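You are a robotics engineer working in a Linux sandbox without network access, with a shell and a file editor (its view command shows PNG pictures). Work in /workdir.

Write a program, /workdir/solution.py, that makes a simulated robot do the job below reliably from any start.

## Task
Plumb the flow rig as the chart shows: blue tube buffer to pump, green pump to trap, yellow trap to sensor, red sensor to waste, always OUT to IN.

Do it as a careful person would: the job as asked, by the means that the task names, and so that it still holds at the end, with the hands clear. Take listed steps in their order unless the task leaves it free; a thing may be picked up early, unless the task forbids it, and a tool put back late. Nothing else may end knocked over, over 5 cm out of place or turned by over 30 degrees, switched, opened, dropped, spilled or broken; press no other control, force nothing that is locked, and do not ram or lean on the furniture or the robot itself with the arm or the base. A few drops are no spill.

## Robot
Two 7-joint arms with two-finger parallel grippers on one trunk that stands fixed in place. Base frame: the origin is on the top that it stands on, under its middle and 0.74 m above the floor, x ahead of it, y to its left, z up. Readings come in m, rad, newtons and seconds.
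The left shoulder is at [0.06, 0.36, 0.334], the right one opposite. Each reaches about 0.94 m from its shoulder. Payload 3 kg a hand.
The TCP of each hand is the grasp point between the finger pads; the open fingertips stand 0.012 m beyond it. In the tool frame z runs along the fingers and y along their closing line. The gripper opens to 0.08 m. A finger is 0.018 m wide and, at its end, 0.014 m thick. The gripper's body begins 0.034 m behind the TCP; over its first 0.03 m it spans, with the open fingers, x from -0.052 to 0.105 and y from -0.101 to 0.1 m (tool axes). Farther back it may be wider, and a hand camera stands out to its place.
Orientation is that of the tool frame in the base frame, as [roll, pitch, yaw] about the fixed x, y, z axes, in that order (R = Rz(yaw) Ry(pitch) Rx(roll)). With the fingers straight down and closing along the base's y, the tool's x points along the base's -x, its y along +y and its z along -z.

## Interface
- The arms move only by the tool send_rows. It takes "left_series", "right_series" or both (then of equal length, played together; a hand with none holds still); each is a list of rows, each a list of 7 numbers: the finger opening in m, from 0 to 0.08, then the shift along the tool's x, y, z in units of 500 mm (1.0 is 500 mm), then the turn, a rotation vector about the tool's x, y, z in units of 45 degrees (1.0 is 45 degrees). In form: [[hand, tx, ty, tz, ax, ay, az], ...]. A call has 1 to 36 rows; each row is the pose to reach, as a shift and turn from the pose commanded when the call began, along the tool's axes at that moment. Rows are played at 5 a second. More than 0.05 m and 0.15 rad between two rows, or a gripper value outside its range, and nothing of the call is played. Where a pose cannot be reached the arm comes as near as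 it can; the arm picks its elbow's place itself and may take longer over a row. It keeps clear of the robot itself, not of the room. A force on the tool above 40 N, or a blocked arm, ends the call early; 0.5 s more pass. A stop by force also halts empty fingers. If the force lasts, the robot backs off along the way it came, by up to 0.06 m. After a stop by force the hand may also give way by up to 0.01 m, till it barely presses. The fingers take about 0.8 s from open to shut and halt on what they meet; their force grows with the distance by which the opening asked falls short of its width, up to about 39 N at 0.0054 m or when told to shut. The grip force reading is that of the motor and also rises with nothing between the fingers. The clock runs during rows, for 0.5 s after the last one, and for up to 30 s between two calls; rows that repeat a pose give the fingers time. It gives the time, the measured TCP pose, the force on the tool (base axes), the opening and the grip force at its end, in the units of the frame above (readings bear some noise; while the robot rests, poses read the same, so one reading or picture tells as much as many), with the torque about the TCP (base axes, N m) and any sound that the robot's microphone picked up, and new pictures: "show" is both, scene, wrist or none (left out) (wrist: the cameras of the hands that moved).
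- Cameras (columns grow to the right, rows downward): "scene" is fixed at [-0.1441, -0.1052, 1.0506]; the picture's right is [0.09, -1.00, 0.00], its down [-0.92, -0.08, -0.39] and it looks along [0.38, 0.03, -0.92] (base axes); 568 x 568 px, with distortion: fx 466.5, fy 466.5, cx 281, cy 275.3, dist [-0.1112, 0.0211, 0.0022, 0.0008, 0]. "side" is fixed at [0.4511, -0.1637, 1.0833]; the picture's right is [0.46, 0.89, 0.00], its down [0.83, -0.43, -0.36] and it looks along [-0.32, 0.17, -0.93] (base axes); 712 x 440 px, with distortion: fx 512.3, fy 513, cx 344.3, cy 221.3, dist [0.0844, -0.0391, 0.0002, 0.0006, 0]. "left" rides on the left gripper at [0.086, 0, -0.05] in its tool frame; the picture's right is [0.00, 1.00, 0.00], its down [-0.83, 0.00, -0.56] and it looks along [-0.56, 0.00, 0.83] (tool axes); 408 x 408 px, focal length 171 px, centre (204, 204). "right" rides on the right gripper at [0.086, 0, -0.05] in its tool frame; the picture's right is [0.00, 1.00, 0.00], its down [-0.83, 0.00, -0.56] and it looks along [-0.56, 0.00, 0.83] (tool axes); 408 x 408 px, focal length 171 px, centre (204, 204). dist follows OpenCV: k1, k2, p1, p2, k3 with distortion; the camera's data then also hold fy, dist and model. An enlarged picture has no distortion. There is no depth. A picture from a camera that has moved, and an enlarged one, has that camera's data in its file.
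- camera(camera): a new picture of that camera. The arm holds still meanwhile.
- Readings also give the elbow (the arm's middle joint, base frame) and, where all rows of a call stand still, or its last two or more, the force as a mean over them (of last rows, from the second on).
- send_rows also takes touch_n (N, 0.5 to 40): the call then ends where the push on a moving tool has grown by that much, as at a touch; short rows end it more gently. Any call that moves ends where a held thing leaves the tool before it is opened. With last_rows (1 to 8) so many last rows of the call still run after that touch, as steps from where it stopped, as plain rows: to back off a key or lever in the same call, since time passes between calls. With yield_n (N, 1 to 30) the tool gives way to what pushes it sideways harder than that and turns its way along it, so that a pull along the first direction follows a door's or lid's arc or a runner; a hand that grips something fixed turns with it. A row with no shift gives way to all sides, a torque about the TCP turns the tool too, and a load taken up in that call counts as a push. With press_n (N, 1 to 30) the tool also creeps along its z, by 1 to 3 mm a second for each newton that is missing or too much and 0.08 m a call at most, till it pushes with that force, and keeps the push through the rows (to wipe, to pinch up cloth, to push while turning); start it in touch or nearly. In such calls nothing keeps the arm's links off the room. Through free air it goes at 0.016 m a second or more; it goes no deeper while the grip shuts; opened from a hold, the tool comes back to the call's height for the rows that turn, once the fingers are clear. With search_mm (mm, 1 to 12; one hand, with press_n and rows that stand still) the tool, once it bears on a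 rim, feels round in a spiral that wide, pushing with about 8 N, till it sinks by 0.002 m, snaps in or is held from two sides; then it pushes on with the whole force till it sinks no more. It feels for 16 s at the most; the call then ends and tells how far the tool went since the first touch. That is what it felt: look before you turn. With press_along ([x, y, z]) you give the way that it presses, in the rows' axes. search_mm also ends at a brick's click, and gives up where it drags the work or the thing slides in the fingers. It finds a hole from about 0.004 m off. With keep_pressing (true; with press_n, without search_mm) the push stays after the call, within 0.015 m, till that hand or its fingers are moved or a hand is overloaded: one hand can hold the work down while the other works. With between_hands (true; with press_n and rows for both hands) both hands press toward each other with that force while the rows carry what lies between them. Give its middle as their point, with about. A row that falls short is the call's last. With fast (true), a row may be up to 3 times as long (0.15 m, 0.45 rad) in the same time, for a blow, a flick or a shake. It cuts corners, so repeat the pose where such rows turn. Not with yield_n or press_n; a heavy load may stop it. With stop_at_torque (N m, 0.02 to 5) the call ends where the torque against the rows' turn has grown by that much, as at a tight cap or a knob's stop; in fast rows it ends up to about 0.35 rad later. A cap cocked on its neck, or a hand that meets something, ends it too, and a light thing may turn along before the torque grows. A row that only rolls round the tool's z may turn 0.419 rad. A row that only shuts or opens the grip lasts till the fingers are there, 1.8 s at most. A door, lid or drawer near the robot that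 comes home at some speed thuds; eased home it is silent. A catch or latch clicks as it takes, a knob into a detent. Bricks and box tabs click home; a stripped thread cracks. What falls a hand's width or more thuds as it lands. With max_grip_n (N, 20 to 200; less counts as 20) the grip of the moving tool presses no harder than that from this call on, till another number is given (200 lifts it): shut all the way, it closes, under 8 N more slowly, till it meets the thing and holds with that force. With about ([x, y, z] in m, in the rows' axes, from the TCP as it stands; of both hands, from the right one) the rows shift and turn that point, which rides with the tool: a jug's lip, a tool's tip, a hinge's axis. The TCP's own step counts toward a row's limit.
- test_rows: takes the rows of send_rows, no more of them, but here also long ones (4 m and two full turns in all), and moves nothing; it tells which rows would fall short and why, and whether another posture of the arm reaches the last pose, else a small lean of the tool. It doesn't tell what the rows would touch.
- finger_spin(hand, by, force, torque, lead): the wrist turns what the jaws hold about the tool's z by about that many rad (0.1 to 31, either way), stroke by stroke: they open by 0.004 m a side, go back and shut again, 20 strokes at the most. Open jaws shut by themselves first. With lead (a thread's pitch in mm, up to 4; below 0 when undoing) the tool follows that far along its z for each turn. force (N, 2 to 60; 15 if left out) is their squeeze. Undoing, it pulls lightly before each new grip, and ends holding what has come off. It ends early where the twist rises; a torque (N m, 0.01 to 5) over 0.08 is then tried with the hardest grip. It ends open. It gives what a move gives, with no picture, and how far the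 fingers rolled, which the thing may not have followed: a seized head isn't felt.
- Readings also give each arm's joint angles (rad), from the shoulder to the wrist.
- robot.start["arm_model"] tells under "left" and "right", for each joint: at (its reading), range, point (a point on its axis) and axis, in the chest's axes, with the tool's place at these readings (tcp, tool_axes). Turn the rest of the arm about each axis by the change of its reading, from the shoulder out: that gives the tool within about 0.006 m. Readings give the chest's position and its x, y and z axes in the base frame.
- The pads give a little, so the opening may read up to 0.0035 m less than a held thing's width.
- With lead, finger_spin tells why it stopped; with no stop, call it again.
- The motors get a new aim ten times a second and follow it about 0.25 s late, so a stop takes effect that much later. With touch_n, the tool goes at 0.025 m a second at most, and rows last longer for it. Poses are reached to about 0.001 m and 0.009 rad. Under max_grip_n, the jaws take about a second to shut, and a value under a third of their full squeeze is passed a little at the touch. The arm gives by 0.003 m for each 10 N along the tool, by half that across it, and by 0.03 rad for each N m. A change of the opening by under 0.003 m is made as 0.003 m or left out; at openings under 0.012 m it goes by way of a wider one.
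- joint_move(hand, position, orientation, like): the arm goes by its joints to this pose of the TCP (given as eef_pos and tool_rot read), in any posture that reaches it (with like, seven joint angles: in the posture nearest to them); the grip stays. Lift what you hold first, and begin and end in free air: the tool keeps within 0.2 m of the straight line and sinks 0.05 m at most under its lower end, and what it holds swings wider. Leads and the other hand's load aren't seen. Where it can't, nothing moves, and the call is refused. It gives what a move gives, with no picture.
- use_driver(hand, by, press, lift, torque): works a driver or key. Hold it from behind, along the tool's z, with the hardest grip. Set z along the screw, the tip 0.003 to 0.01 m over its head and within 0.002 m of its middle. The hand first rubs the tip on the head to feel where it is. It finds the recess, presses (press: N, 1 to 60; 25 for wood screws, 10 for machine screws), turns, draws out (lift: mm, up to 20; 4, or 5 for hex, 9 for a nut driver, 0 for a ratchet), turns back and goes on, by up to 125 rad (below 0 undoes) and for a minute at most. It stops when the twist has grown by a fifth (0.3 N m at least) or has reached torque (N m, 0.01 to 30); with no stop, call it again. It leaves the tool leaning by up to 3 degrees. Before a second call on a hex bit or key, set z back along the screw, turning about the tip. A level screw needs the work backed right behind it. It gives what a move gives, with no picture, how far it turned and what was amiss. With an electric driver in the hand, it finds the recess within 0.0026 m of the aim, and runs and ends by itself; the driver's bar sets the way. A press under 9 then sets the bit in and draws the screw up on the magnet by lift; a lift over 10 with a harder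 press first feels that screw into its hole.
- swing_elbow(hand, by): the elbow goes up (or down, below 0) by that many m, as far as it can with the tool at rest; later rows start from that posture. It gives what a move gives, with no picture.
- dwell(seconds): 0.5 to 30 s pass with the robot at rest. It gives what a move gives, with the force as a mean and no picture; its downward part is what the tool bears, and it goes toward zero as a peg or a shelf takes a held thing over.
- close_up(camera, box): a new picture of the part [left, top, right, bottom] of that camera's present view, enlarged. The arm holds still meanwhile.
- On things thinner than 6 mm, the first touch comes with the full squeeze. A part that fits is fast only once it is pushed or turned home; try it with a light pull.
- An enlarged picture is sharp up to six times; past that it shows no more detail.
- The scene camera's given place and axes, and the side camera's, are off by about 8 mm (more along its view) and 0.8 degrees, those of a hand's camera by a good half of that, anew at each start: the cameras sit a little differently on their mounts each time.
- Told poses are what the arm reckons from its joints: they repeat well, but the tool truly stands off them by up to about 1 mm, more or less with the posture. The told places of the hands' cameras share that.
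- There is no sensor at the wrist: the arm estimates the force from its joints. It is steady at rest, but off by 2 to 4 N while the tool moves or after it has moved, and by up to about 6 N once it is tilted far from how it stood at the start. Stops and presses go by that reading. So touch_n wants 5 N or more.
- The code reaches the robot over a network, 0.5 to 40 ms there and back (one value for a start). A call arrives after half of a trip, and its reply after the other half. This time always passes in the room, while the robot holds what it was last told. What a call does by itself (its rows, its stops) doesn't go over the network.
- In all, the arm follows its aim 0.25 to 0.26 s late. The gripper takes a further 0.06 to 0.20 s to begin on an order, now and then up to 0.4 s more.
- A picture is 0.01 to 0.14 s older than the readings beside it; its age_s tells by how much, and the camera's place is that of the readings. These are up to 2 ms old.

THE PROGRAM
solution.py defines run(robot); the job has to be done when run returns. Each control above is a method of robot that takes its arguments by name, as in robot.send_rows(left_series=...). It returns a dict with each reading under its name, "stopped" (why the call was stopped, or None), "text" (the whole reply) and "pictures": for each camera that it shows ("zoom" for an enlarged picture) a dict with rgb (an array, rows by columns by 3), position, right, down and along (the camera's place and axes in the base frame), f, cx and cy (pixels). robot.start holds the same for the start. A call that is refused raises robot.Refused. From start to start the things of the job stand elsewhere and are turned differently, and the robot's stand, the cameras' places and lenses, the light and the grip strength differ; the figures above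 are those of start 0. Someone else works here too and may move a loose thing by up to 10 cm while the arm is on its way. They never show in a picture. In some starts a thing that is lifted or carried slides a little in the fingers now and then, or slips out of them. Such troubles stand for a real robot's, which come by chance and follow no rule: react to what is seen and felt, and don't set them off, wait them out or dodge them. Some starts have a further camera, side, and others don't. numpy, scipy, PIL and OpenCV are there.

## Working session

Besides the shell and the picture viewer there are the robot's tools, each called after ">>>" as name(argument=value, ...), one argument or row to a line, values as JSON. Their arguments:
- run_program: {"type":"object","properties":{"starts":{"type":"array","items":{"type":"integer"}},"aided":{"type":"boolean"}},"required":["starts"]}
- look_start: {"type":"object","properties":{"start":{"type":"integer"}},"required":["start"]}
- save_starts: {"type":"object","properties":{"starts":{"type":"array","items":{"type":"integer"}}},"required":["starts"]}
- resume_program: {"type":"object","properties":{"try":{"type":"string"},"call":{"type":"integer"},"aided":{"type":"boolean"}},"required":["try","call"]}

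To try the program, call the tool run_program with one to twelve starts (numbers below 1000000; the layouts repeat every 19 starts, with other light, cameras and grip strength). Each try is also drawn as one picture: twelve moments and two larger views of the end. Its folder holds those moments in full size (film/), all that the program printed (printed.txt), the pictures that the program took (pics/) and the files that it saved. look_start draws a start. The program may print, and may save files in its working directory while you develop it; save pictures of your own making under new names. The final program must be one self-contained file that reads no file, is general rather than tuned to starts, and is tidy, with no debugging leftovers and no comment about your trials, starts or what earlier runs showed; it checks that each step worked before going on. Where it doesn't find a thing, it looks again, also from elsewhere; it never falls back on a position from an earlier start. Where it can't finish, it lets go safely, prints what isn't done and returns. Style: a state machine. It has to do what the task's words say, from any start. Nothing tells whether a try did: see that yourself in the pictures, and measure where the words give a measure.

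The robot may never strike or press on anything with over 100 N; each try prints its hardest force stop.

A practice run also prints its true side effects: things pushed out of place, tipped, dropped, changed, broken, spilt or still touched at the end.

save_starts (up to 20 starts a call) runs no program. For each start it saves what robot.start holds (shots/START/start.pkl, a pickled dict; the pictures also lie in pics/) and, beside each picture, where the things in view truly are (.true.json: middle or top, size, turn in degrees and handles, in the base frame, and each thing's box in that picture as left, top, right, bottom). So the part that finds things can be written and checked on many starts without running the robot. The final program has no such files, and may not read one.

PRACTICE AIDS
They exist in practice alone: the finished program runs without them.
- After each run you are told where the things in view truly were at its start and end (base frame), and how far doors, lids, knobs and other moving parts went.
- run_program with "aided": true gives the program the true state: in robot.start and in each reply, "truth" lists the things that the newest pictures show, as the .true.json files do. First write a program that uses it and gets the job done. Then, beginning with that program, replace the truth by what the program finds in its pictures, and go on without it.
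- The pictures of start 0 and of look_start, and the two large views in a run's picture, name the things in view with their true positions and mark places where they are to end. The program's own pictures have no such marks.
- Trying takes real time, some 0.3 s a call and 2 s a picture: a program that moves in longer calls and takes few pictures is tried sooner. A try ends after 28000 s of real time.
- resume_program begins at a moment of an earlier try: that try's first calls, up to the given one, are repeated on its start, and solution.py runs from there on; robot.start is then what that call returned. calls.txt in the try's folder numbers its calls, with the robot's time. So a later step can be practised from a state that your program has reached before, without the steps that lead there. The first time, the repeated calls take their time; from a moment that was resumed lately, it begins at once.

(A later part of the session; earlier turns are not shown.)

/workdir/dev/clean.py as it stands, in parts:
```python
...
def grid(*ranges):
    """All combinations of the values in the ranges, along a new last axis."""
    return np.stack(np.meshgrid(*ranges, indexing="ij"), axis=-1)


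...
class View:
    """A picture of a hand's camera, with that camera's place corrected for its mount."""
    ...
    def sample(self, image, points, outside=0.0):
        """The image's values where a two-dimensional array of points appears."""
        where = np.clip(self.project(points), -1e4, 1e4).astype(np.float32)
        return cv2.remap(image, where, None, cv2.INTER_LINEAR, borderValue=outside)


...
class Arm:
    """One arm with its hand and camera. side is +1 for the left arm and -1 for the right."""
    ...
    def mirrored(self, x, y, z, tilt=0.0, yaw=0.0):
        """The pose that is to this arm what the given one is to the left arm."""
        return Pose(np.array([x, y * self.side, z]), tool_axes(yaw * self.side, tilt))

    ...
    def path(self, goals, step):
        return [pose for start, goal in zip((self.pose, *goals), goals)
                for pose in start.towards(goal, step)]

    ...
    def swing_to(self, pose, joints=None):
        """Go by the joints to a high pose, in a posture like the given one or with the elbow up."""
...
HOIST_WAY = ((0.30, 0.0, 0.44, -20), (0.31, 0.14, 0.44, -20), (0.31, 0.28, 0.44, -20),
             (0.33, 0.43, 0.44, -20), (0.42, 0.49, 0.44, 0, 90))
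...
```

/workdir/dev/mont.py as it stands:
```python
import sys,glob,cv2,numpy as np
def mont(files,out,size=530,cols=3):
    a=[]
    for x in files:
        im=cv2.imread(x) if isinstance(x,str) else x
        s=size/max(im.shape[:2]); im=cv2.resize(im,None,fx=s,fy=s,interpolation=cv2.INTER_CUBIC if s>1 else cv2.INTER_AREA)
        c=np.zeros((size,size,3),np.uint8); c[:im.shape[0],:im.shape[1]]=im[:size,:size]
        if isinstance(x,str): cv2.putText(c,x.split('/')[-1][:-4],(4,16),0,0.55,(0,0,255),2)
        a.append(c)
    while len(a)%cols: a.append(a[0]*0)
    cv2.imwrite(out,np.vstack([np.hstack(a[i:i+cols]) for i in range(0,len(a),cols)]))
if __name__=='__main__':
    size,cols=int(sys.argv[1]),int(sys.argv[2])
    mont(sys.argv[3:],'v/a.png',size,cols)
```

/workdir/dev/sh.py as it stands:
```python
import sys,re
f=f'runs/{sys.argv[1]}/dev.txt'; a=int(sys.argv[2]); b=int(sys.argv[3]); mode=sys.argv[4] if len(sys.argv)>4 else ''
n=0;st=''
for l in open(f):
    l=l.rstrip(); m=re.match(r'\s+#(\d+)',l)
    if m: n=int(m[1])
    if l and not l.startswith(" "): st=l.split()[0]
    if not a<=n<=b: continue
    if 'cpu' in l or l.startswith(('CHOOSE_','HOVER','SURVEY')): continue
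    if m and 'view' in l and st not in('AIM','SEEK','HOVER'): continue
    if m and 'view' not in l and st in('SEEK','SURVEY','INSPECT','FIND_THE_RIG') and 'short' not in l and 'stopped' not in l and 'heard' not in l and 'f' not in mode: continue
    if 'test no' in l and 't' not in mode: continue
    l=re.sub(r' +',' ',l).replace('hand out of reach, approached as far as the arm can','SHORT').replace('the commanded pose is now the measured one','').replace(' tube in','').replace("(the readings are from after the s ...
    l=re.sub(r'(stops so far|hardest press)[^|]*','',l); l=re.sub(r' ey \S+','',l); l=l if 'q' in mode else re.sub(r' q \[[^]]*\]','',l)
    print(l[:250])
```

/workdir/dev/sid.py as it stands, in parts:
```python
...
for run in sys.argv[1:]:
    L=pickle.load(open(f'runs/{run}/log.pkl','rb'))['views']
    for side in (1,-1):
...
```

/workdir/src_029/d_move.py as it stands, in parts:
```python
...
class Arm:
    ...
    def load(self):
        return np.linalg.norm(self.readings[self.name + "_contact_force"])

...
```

View /workdir/v/b.png

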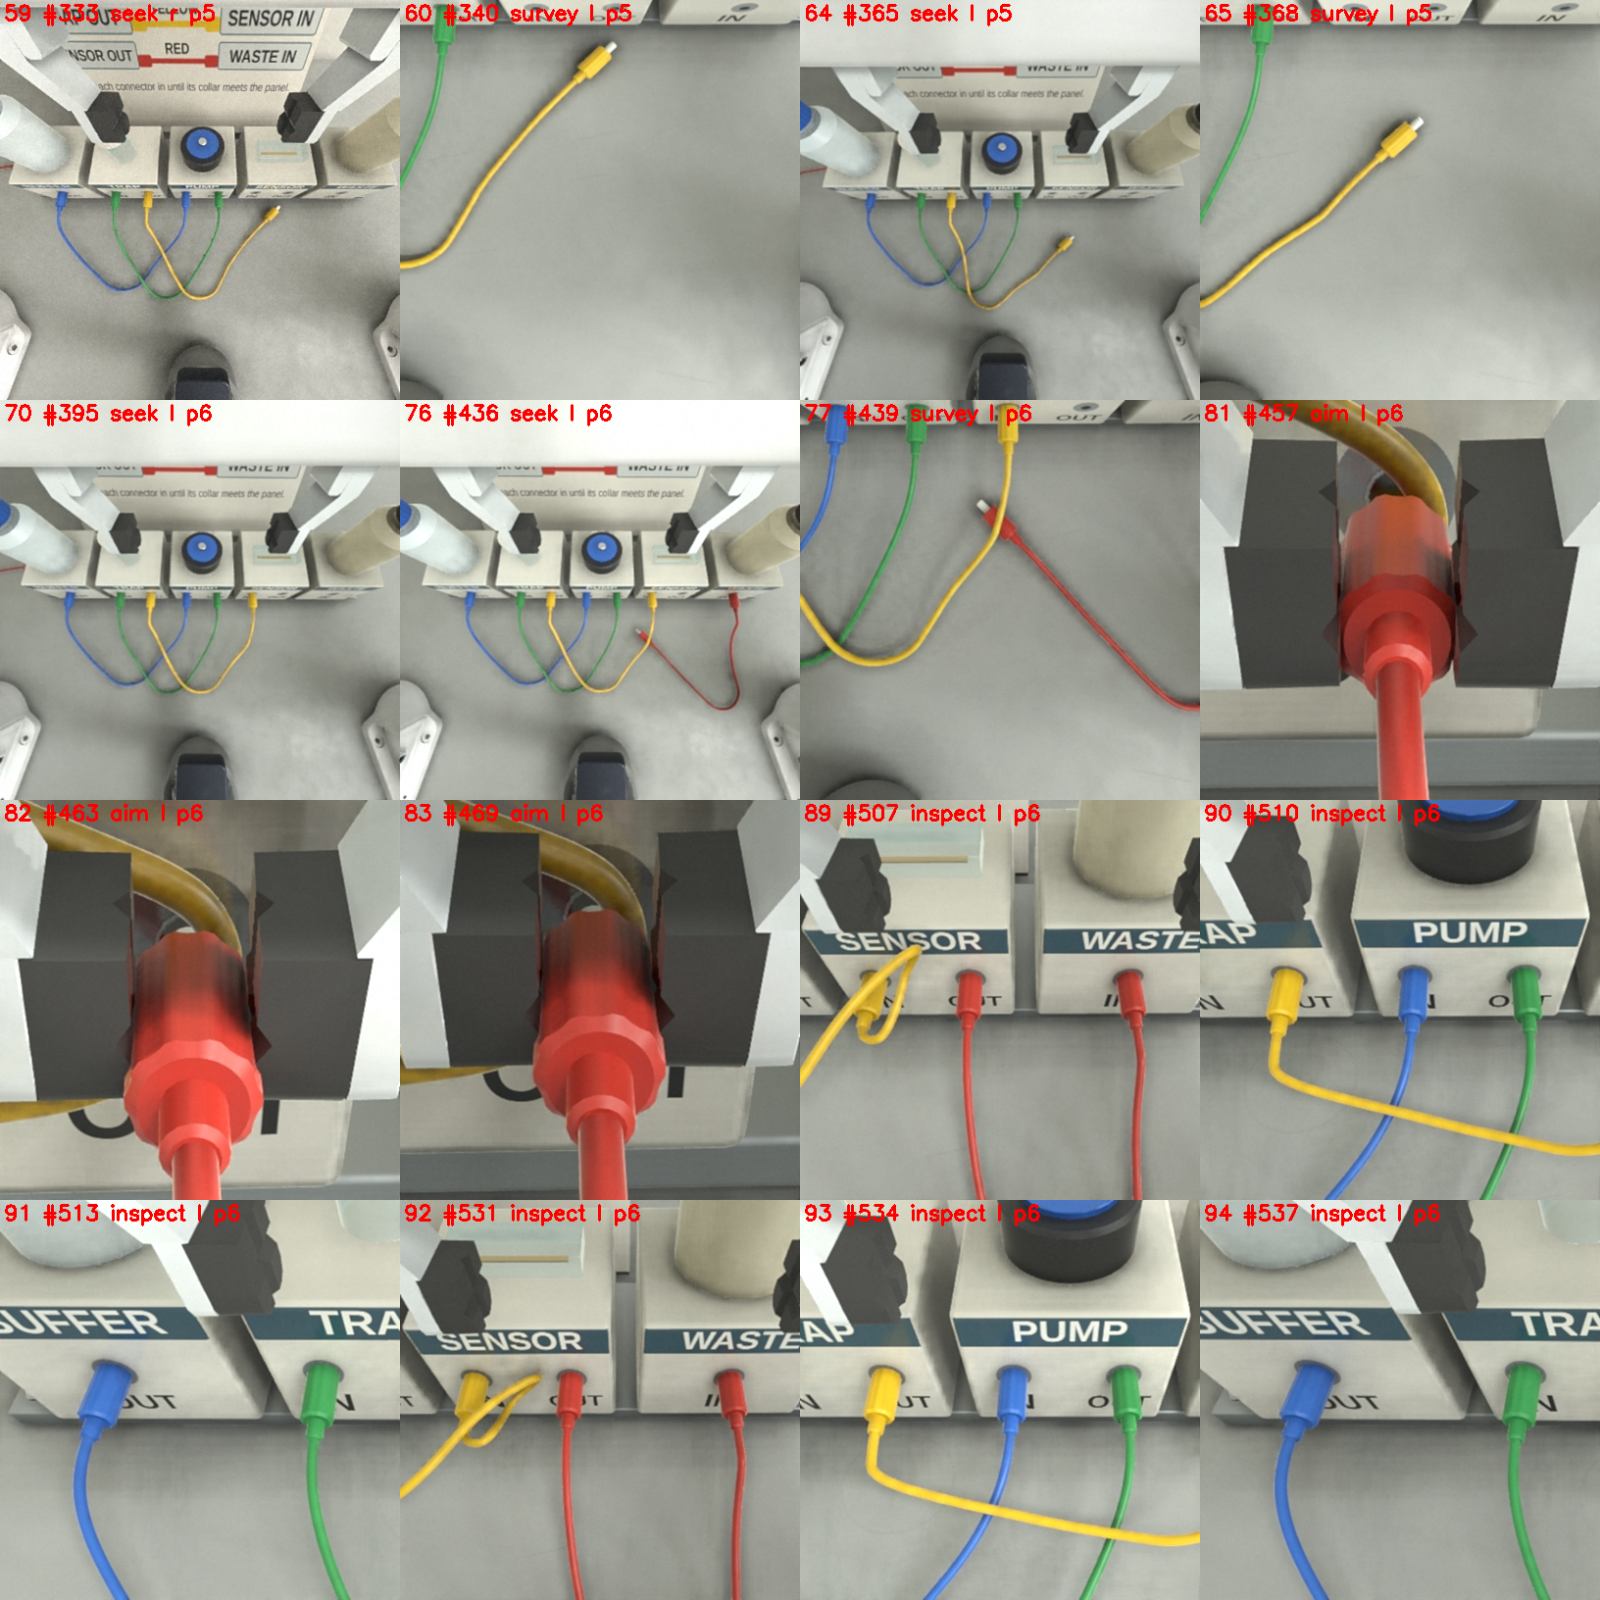

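View /workdir/v/a.png

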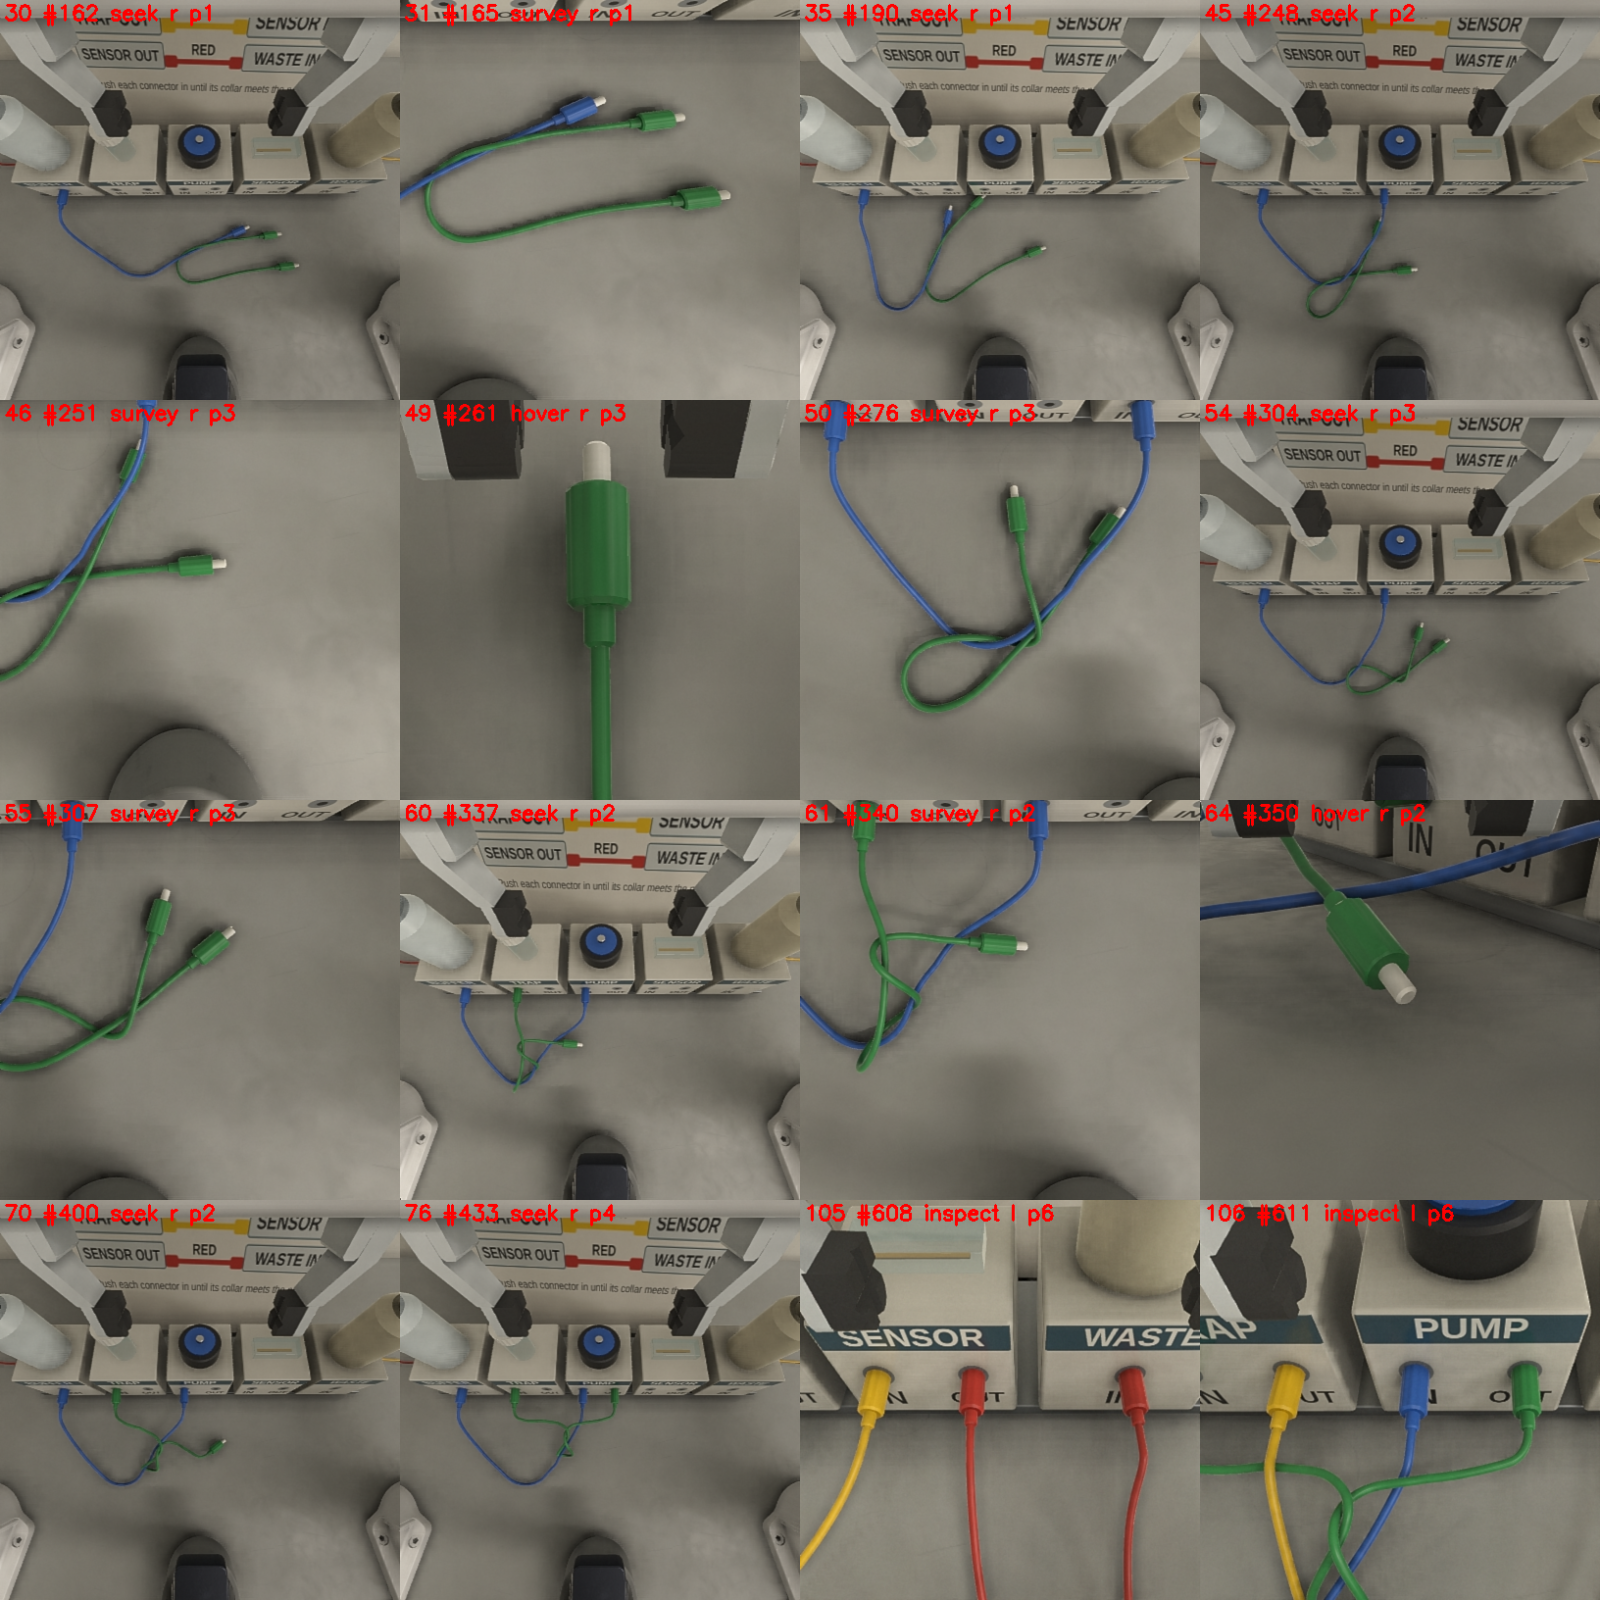

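```bash
cd /workdir && ls runs | wc -l; grep -l "held thing" runs/*/dev.txt | tr '\n' ' '; echo; for f in runs/0[23]*/dev.txt; do r=$(basename $(dirname $f)); python3 dev/sum.py $r 2>/dev/null | grep -E "moved\[|held th|slipped" | cut -c1-210 | sed "s/^/$r /"; done | tail -50
```

```text
97
runs/013_start2/dev.txt runs/013_start3/dev.txt runs/013_start6/dev.txt runs/021_start28/dev.txt runs/024_start30/dev.txt runs/036_start3/dev.txt 
021_start25 #625 r:WASTI l v109 c(161,10,9 h119 p-15 q90) c(142,1,8 h122 p-7 q84) G(y-31 t7 s-16 $10.6 side9,15) w11.6 L !the connector slipped out [RECOVER]
021_start27 #718 y:SENSI r v141 c(190,-15,8 h-33 p-6 q86) G(y-33 t13 s-7 $0.8 plug side-4,24) w11.1 aim145 P aim146 P !the connector slipped out [RECOVER] <pop, pop@752>
021_start28 #479 y:TRAPO r v65 c(213,-89,6 h-48 p0 q86) G(y-28 t26 s-11 $1.4 plug side-13,-7) w11.8 aim69 P !the connector slipped out [RECOVER]
021_start28 #558 y:TRAPO r v81 c(225,108,11 h51 p-33 q75) G(y21 t-0 s-11 $5.3 plug side-33,19) moved[4.0, 0.5]q0.83
021_start28 #790 y:TRAPO r v129 c(262,-145,8 h159 p7 q68) c(248,-136,8 h154 p7 q67) G(y-6 t22 s5 $6.4 side8,-1) moved[4.1, -1.3]q0.0
024_start30 #470 r:SENSO l v80 c(223,-100,36 h-3 p14 q86) G(y-3 t22 s-7 $6.1 plug) w11.1 aim84 P !the connector slipped out [RECOVER]
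024_start30 #879 r:SENSO l v179 c(245,-105,14 h4 p-36 q89) G(y14 t13 s-16 $5.7 side3,-12) moved[-3.0, -0.0]q0.67
024_start30 #1059 r:WASTI l v222 c(223,65,46 h78 p4 q91) c(264,-25,9 h6 p-16 q75) G(y-4 t26 s-16 $8.3 side-17,-11) moved[-3.4, -0.0]q0.69
024_start30 #1105 r:WASTI l v232 c(220,-164,8 h-39 p-6 q89) G(y-9 t18 s-7 $0.8 plug) moved[-3.0, 1.1]q0.76
024_start30 #1121 r:WASTI l v237 c(220,-164,8 h-39 p-6 q89) G(y-9 t18 s-7 $0.8 plug) moved[-3.2, 1.0]q0.76 w11.6 aim241 P <snap@1145> [RESEAT]
024_start36 #339 y:SENSI r v44 c(136,226,6 h33 p0 q94) c(163,184,7 h34 p-3 q80) G(y26 t-28 s-69 $5.1) w1.6 L(135,-61,46 y-0 t-28) !the connector slipped out [RECOVER]
024_start37 #189 g:PUMPO r v38 c(188,-42,11 h-85 p-28 q89) G(y-55 t7 s-7 $2.3 plug) moved[3.0, -2.8]q0.82
024_start37 #209 g:PUMPO r v43 c(188,-41,11 h-85 p-29 q90) G(y-55 t7 s-7 $4.0) moved[3.0, -2.4]q0.83 w11.6 L(221,-29,21 y-0 t26)
028_start50 #365 y:SENSI r v48 c(176,103,7 h57 p-3 q84) c(199,42,10 h51 p0 q80) G(y31 t22 s-7 $4.2 plug side-20,2) moved[3.0, 2.7]q0.92
028_start50 #553 b:PUMPI r v83 c(200,127,15 h30 p-45 q85) G(y10 t-15 s-7 $2.4 plug side-26,-35) moved[0.1, 1.1]q0.36
028_start50 #569 b:PUMPI r v88 c(199,127,15 h30 p-45 q85) G(y20 t-15 s-11 $2.2 plug side-22,-34) moved[-0.2, 1.1]q0.31 w0.0 <pop@588>
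029_start40 #870 r:WASTI l v168 c(135,235,7 h102 p-4 q95) c(181,310,9 h101 p-15 q95) G(y102 t26 s-11 $2.8 plug) moved[2.0, -2.4]q0.79
029_start40 #889 r:WASTI l v173 c(136,235,7 h102 p-4 q95) c(181,309,9 h101 p-15 q94) G(y102 t26 s-11 $2.9 plug) moved[1.6, -2.6]q0.78 w11.6 L(173,59,64 y49 t21)->219,-165
029_start40 #980 r:WASTI l v182 c(178,277,8 h104 p-6 q95) c(132,165,24 h-88 p-20 q76) G(y-88 t-28 s-16 $3.5 side-1,16) moved[-0.6, -2.4]q0.54
029_start40 #996 r:WASTI l v187 c(178,277,8 h104 p-6 q95) c(133,165,24 h-87 p-20 q76) G(y-87 t-28 s-7 $3.7 side30,1) moved[-4.4, 2.5]q0.53 w0.0
031_start38 #172 g:PUMPO r v34 c(140,-82,6 h-64 p0 q90) G(y-64 t-0 s5 $3.2) moved[2.8, -1.8]q0.92
031_start38 #192 g:PUMPO r v39 c(140,-82,6 h-64 p0 q90) G(y-64 t-0 s5 $3.2) moved[2.9, -1.9]q0.91 w12.0 L(209,-30,15 y0 t-0)->204,-30
036_start2 #246 b:BUFFO r v40 c(259,23,17 h-6 p-3 q80) c(233,25,15 h168 p-7 q72) G(y-6 t22 s-11 $0.3 plug) moved[-5.8, 1.1]q0.61
036_start2 #265 b:BUFFO r v45 c(259,23,17 h-6 p-3 q80) c(234,25,15 h169 p-7 q72) G(y-6 t22 s-7 $0.1 plug) moved[-5.7, 1.1]q0.61 w11.8 aim49 P <snap@287>
036_start2 #879 b:BUFFO l v112 c(243,25,33 h-7 p-22 q69) G(y-7 t-0 s-16 $4.7) moved[-2.9, 1.1]q0.69
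036_start2 #895 b:BUFFO l v117 c(248,25,29 h-5 p-27 q74) G(y-5 t-0 s-11 $5.0 plug) moved[-4.7, 1.3]q0.72 w11.5 L <pop@915>(205,75,18 y0 t27)->220,75 [INSPECT]
036_start2 #943 b:BUFFO r v125 c(236,99,8 h15 p-6 q83) c(224,86,8 h-17 p-6 q76) G(y-15 t22 s-16 $3.1) moved[-4.6, -0.6]q0.68
036_start2 #987 b:BUFFO r v135 c(220,147,8 h-1 p-6 q76) c(205,142,14 h-25 p17 q72) G(y-1 t13 s-16 $2.6) moved[-6.5, 0.8]q0.65
036_start2 #1003 b:BUFFO r v140 c(220,147,8 h0 p-6 q75) c(205,142,14 h-24 p17 q72) G(y-0 t13 s-16 $2.6) moved[-6.5, 0.7]q0.65 touch w31.4
036_start2 #1022 b:BUFFO r v145 c(220,147,8 h-1 p-6 q75) c(206,141,10 h-23 p4 q73) G(y-21 t-0 s-11 $4.1) moved[-3.8, 0.7]q0.66
036_start2 #1038 b:BUFFO r v150 c(220,147,8 h-1 p-5 q75) c(205,141,14 h-25 p17 q72) G(y-21 t-0 s-11 $4.2) moved[-3.7, 1.0]q0.66 touch w39.4
036_start2 #1057 b:BUFFO r v155 c(220,147,8 h0 p-6 q75) c(207,142,9 h-21 p0 q73) G(y-11 t22 s-11 $3.5 plug) moved[-5.8, -1.6]q0.7
036_start2 #1076 b:BUFFO r v160 c(220,147,8 h0 p-6 q75) c(207,142,9 h-22 p0 q73) G(y-22 t7 s-16 $3.6) moved[-3.7, -1.2]q0.7 w2.5
036_start2 #1100 b:BUFFO l v165 c(223,140,8 h-14 p-7 q76) c(206,138,10 h-37 p4 q73) G(y16 t13 s5 $5.2) moved[-5.2, 0.2]q0.63
036_start2 #1119 b:BUFFO l v170 c(223,140,8 h-14 p-7 q77) c(206,138,10 h-36 p3 q73) G(y6 t7 s5 $5.1) moved[-5.6, 0.8]q0.65 w11.9 L(224,60,16 y0 t14)->220,60
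036_start3 #75 r:WASTI l v16 c(229,160,6 h16 p0 q95) c(217,208,6 h16 p0 q95) G(y36 t30 s-16 $1.8) w10.6 STOW <thud, thud@98> !stopped (left hand): the held th [RECOVER]
```

```bash
cd /workdir && grep -h "SETBACK" runs/03[5-8]*/dev.txt | sed 's/stopped in row [0-9]* //' | cut -c1-90 | sort | uniq -c | sort -rn; grep -n "passed its limit" runs/03[78]*/dev.txt | grep -v SETBACK | cut -c1-260; cat dev/ik.py | head -60
```

```text
      6   SETBACK (left hand): the arm was blocked (forearm on something outside); the commanded p
      5   SETBACK the tube is caught
      2   SETBACK it found no way there; nothing moved
      2   SETBACK (left hand): the force on the tool passed its limit at 40 N (the readings are fr
      1   SETBACK the hand doesn't come up
      1   SETBACK stopped (left hand): the held thing left the tool; the commanded pose is now the
      1   SETBACK (right hand): the arm was blocked (arm near the robot's body); the commanded pos
runs/037_start11/dev.txt:560:    #480 618.0 send r  p [ 0.2132 -0.0459  0.0245] [-0.  13.2  0.2] F [-1.2, 0.0, 1.5] w 0.0226 q [ 1.8  0.4 -0.8  2.8 -0.9 -0.1  2. ] ey -0.1709 stops so far: 1, the hardest at 40 N | stopped in row 2 (right hand): the force on th
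runs/037_start5/dev.txt:718:    #598 902.6 send l  p [ 0.1993 -0.179   0.0163] [ -2.9 -15.   -0.3] F [-0.3, -0.2, 2.1] w 0.0032 q [1.2 0.6 0.1 2.1 0.4 0.6 0.9] ey 0.1221 stops so far: 1, the hardest at 48 N | stopped in row 1 (left hand): the force on the tool
runs/038_start15/dev.txt:451:    #378 605.6 send l  p [ 0.2672 -0.2221  0.0609] [ 0.7 23.3 -1.7] F [-0.1, -2.3, -1.7] w 0.032 q [ 1.6  0.6 -0.3  2.  -0.5  0.4  1.8] ey 0.109 stops so far: 1, the hardest at 40 N | stopped in row 3 (left hand): the force on the 
import sys,pickle,numpy as np
sys.path.insert(0,'dev')
from clean import *
M=pickle.load(open('/workdir/shots/0/start.pkl','rb'))['arm_model']['left']
at=np.array(M['at']); P=np.array(M['point'])+[0,0,0.334]; A=np.array(M['axis']); T0=Pose(np.array(M['tcp'])+[0,0,0.334],np.array(M['tool_axes']).T)
def fk(q):
    T=Pose(np.zeros(3),np.eye(3)); pts=[]
    for p,a,d in zip(P,A,np.array(q)-at):
        pts.append(T.place(p)); R=Rotation.from_rotvec(a*d).as_matrix(); T=T@Pose(p-R@p,R)
    return T@T0,np.array(pts)
def ik(pose,like):
    def r(q):
        T,_=fk(q); return np.r_[300*(T.position-pose.position),100*Rotation.from_matrix(T.axes.T@pose.axes).as_rotvec(),0.3*(q-like)]
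    return least_squares(r,like).x
if __name__=='__main__':
    np.set_printoptions(precision=2,suppress=True)
    for p in [(0.46,0.48,0.55),(0.52,0.22,0.55),(0.54,0.44,0.55),(0.54,0.44,0.48),(0.55,0.40,0.45),(0.55,0.44,0.42),(0.55,0.36,0.5)]:
        for like in ([0.95,-0.26,-1.25,1.9,-0.25,1.4,-0.3],[1.1,0.0,-1.1,1.9,0,1.4,0]):
            q=ik(Pose(np.array(p),tool_axes()),np.array(like)); print(p,q,fk(q)[1][3],fk(q)[1][4])
```

```bash
cd /workdir && cat > dev/first.py <<'E'
import sys,pickle,cv2,numpy as np
sys.path.insert(0,'dev')
from clean import *
from mont import mont
ims=[]
for run in sys.argv[1:]:
    L=pickle.load(open(f'runs/{run}/log.pkl','rb'))['views']
    v=[v for v in L if v['state']=='seek'][0]
    pic=dict(v,rgb=cv2.imdecode(v['png'],1)[...,::-1])
    V=View(pic,v['axes'],v['mount'],v['white'])
    pts=grid(np.arange(0.29,-0.06,-0.001),np.arange(0.3,-0.3,-0.001),[0.004])[:,:,0]
    im=(np.clip(V.sample(V.rgb,pts),0,1)*255).astype(np.uint8)[...,::-1].copy()
    cv2.putText(im,run,(4,20),0,0.7,(0,0,255),2); ims.append(im)
while len(ims)%3: ims.append(ims[0]*0)
cv2.imwrite('v/a.png',np.vstack([np.hstack(ims[i:i+3]) for i in range(0,len(ims),3)]))
E
python3 dev/first.py 035_start0 035_start1 037_start2 036_start3 038_start4 037_start5 036_start6 038_start7 038_start8 037_start9 037_start10 037_start11 038_start12 038_start13 037_start14 038_start15 036_start16 038_start17 038_start18
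```

```text
(no output)
```

View /workdir/v/a.png

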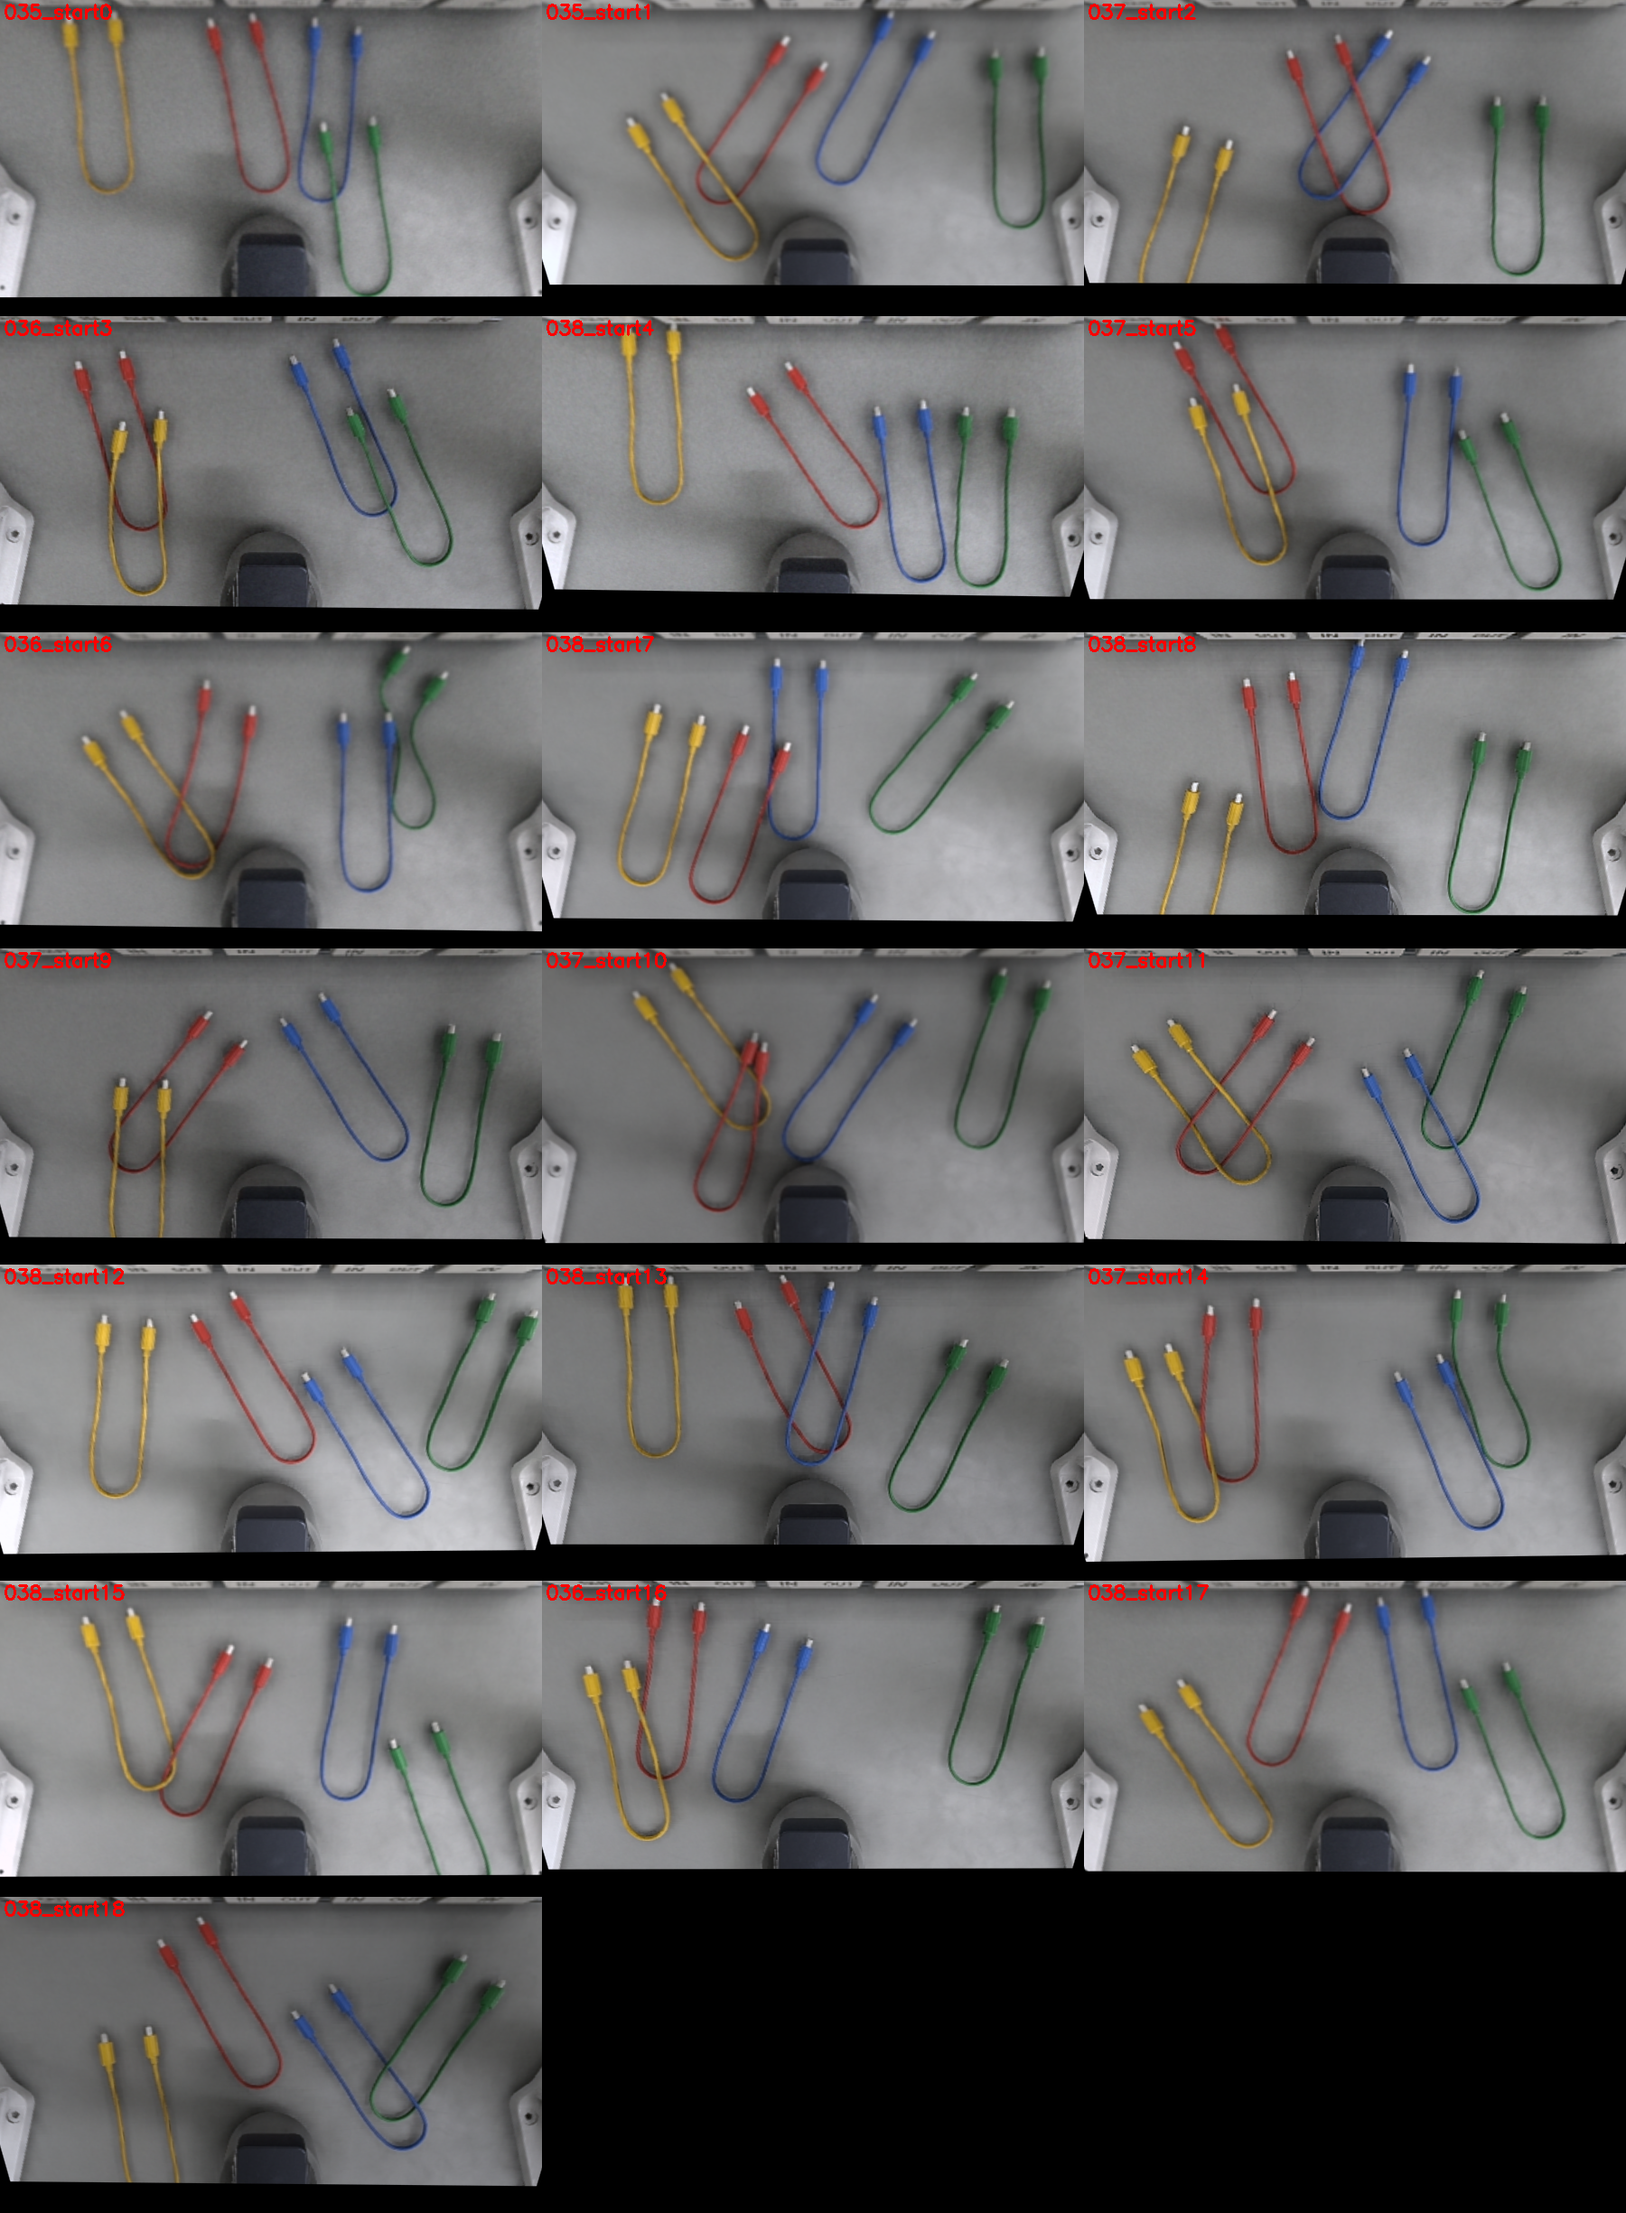

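```bash
cd /workdir && python3 dev/sh.py 037_start11 50 75 f | cut -c1-200; sed -n 50,70p runs/037_start11/calls.txt | cut -c1-140; ls dev
```

```text
 #52 56.2 r p [0.1806 0.1846 0.0534] [36.4 13. 0.3] F [-0.5, -0.1, 1.0] w 0.0211
 #53 view 14
 fit yellow [-0.6 0.8 -0. ] 0.2 0.86
TAKE yellow TRAP OUT right
 #54 58.6 r T p [0.189 0.1894 0.0141] [36.5 12.8 -0.2] F [-0.5, -1.4, -1.2] w 0.0211
 #55 59.9 r p [0.189 0.1894 0.0141] [36.5 12.8 -0.2] F [-0.4, -1.2, -1.1] w 0.012
 #56 61.0 r p [0.1843 0.1861 0.038 ] [36.5 12.8 -0.2] F [0.1, -0.5, -0.8] w 0.012
STOW yellow TRAP OUT right
 #58 64.8 r p [0.2702 0.1851 0.3601] [ 0.3 -4.7 0.2] F [-0.7, -0.6, -1.2] w 0.012
 #59 66.7 join r p [ 0.3004 -0.0006 0.4402] [ 0.1 -20. 0. ] F [0.0, 0.0, -1.9] w 0.012
 #60 68.0 join r p [ 0.3101 -0.1401 0.4395] [ 0. -19.9 -0.2] F [-0.9, 0.4, -0.2] w 0.012
 #61 69.7 join r p [ 0.3098 -0.2799 0.4402] [ -0.3 -20. -0.1] F [-1.2, 0.2, -0.8] w 0.012
 #62 71.9 join r p [ 0.3301 -0.4302 0.4405] [ -0.1 -19.9 -0. ] F [-1.8, -0.6, -1.1] w 0.012
 #63 74.6 join r p [ 0.4202 -0.4904 0.4402] [-89.8 -0.3 0.1] F [0.1, 0.7, -0.9] w 0.012
 #65 79.0 r p [ 0.4086 -0.5017 0.0497] [-90.2 0.3 -0.3] F [-0.6, -0.1, -0.5] w 0.012
 #66 80.7 r T p [ 0.4084 -0.5019 0.0282] [-90.2 0.3 -0.3] F [-0.2, -0.6, -0.1] w 0.012
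 #67 81.8 r p [ 0.4084 -0.5019 0.0282] [-90.2 0.3 -0.3] F [-0.3, -0.5, -0.1] w 0.025
 #69 86.1 r p [ 0.4395 -0.4597 0.2903] [0.1 0.2 0. ] F [-1.0, -0.7, -0.6] w 0.025
 #70 88.8 join r p [ 0.5399 -0.4198 0.5501] [ 0.1 0.1 -0.1] F [-0.2, -0.4, -1.8] w 0.025
 #71 91.0 join l p [ 0.2498 -0.0201 0.2901] [0. 0.1 0.1] F [0.1, -1.5, 1.5] w 0.08
SEEK red WASTE IN left
 #73 92.6 l p [ 0.2601 -0.0004 0.2399] [ -0.1 -20. -0.3] F [-0.4, -1.4, 1.7] w 0.08
 #74 view 15
 target [ 0.1504 -0.0413 0.0064]
50 53.6 s test_rows
51 53.7 s test_rows
52 56.2 s send_rows
53 56.2 s close_up
54 58.6 s send_rows
55 59.9 s send_rows
56 61.0 s send_rows
57 61.1 s test_rows
58 64.8 s send_rows
59 66.7 s joint_move
60 68.0 s joint_move
61 69.7 s joint_move
62 71.9 s joint_move
63 74.6 s joint_move
64 74.6 s test_rows
65 79.0 s send_rows
66 80.7 s send_rows
67 81.8 s send_rows
68 81.8 s test_rows
69 86.1 s send_rows
70 88.8 s joint_move
ba.py
ba0.pkl
body.py
body2.py
body3.py
build.sh
chk.py
clean.py
dec.py
e1.py
e10.py
e11.py
e2.py
e3.py
e4.py
e5.py
e6.py
e7.py
e8.py
e9.py
first.py
flip.py
fold.py
g.py
geo.py
gs.py
ik.py
kin.py
lay.py
ld.py
lib.py
mont.py
ov.py
post.py
r14.py
reach.py
reachfit.py
seat.py
sh.py
sid.py
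slide.py
sub.py
sum.py
t1.py
t2.py
t3.py
t4.py
t5.py
t6.py
t7.py
t8.py
t_see.py
top.py
vw.py
wrap.py
x_hoist.py
x_hook.py
x_kin.py
x_pull.py
x_reach.py
x_up.py
```

```bash
cd /workdir && cat > dev/x_link.py <<'E'


def run(robot):
    readings = dict(robot.start)
    arm = Arm(robot, readings, "right", -1)
    arm.opening = 0.0
    def shots(tag):
        for cam in ("scene", "right", "side"):
            try:
                p = robot.camera(camera=cam)["pictures"][cam]
                cv2.imwrite(f"x_{tag}_{cam}.png", np.ascontiguousarray(p["rgb"][..., ::-1]))
            except Exception as e:
                print(cam, e)
    shots("0")
    for k, place in enumerate(HOIST_WAY):
        arm.swing_to(arm.mirrored(*place))
        robot.dwell(seconds=1.0)
        shots(str(k + 1))
E
cat dev/clean.py dev/x_link.py > solution.py
```

```text
(no output)
```

>>> resume_program(
  try="037_start11",
  call=58,
  aided=true,
)

```text
start 11: the program ran to its end; ended at 83 s after 28 calls; force stops 0; side effects: rig yellow tube b is still touched; picture: runs/039_start11/film.png
truly, at the start (base frame, m): yellow tube middle [0.096, 0.152, 0.005]; yellow connector middle [0.165, 0.233, 0.007], turned -54.0 degrees; yellow connector middle [0.194, 0.194, 0.007], turned -53.0 degrees; red tube middle [0.105, 0.141, 0.005]; red connector middle [0.204, 0.102, 0.007], turned -126.0 degrees; red connector middle [0.174, 0.059, 0.007], turned -125.0 degrees; blue tube middle [0.058, -0.087, 0.004]; blue connector middle [0.14, -0.018, 0.007], turned -63.0 degrees; blue connector middle [0.162, -0.063, 0.007], turned -63.0 degrees; green tube middle [0.14, -0.117, 0.003]; green connector middle [0.246, -0.13, 0.007], turned -110.0 degrees; green connector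 middle [0.229, -0.177, 0.007], turned -110.0 degrees; plumbing chart middle [0.508, -0.004, 0.133], turned -91.0 degrees
truly, at the end (base frame, m): yellow tube middle [0.414, -0.437, 0.294]; yellow connector middle [0.422, -0.412, 0.117], turned -3.0 degrees; yellow connector middle [0.42, -0.495, 0.432], turned 178.0 degrees; red tube middle [0.398, -0.438, 0.192]; red connector middle [0.392, -0.451, 0.036], turned -141.0 degrees; red connector middle [0.322, -0.474, 0.195], turned 176.0 degrees; blue tube middle [0.058, -0.087, 0.004]; blue connector middle [0.14, -0.018, 0.007], turned -63.0 degrees; blue connector middle [0.162, -0.063, 0.007], turned -63.0 degrees; green tube middle [0.14, -0.117, 0.003]; green connector middle [0.246, -0.13, 0.007], turned -110.0 degrees; green connector middle [0.229, -0.177, 0.007], turned -110.0 degrees
```

```bash
cd /workdir && ls runs/039_start11 && python3 - <<'E'
import sys,cv2,glob
sys.path.insert(0,'dev')
from mont import mont
ims=[]
for cam in ('right','scene'):
  for k in range(6):
    im=cv2.imread(f'runs/039_start11/x_{k}_{cam}.png')
    if cam=='right': im=im[::-1,::-1].copy()
    ims.append(im)
mont(ims,'v/a.png',540,3)
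E
```

```text
calls.txt
film
film.png
pics
printed.txt
solution.py
x_0_right.png
x_0_scene.png
x_0_side.png
x_1_right.png
x_1_scene.png
x_1_side.png
x_2_right.png
x_2_scene.png
x_2_side.png
x_3_right.png
x_3_scene.png
x_3_side.png
x_4_right.png
x_4_scene.png
x_4_side.png
x_5_right.png
x_5_scene.png
x_5_side.png
```

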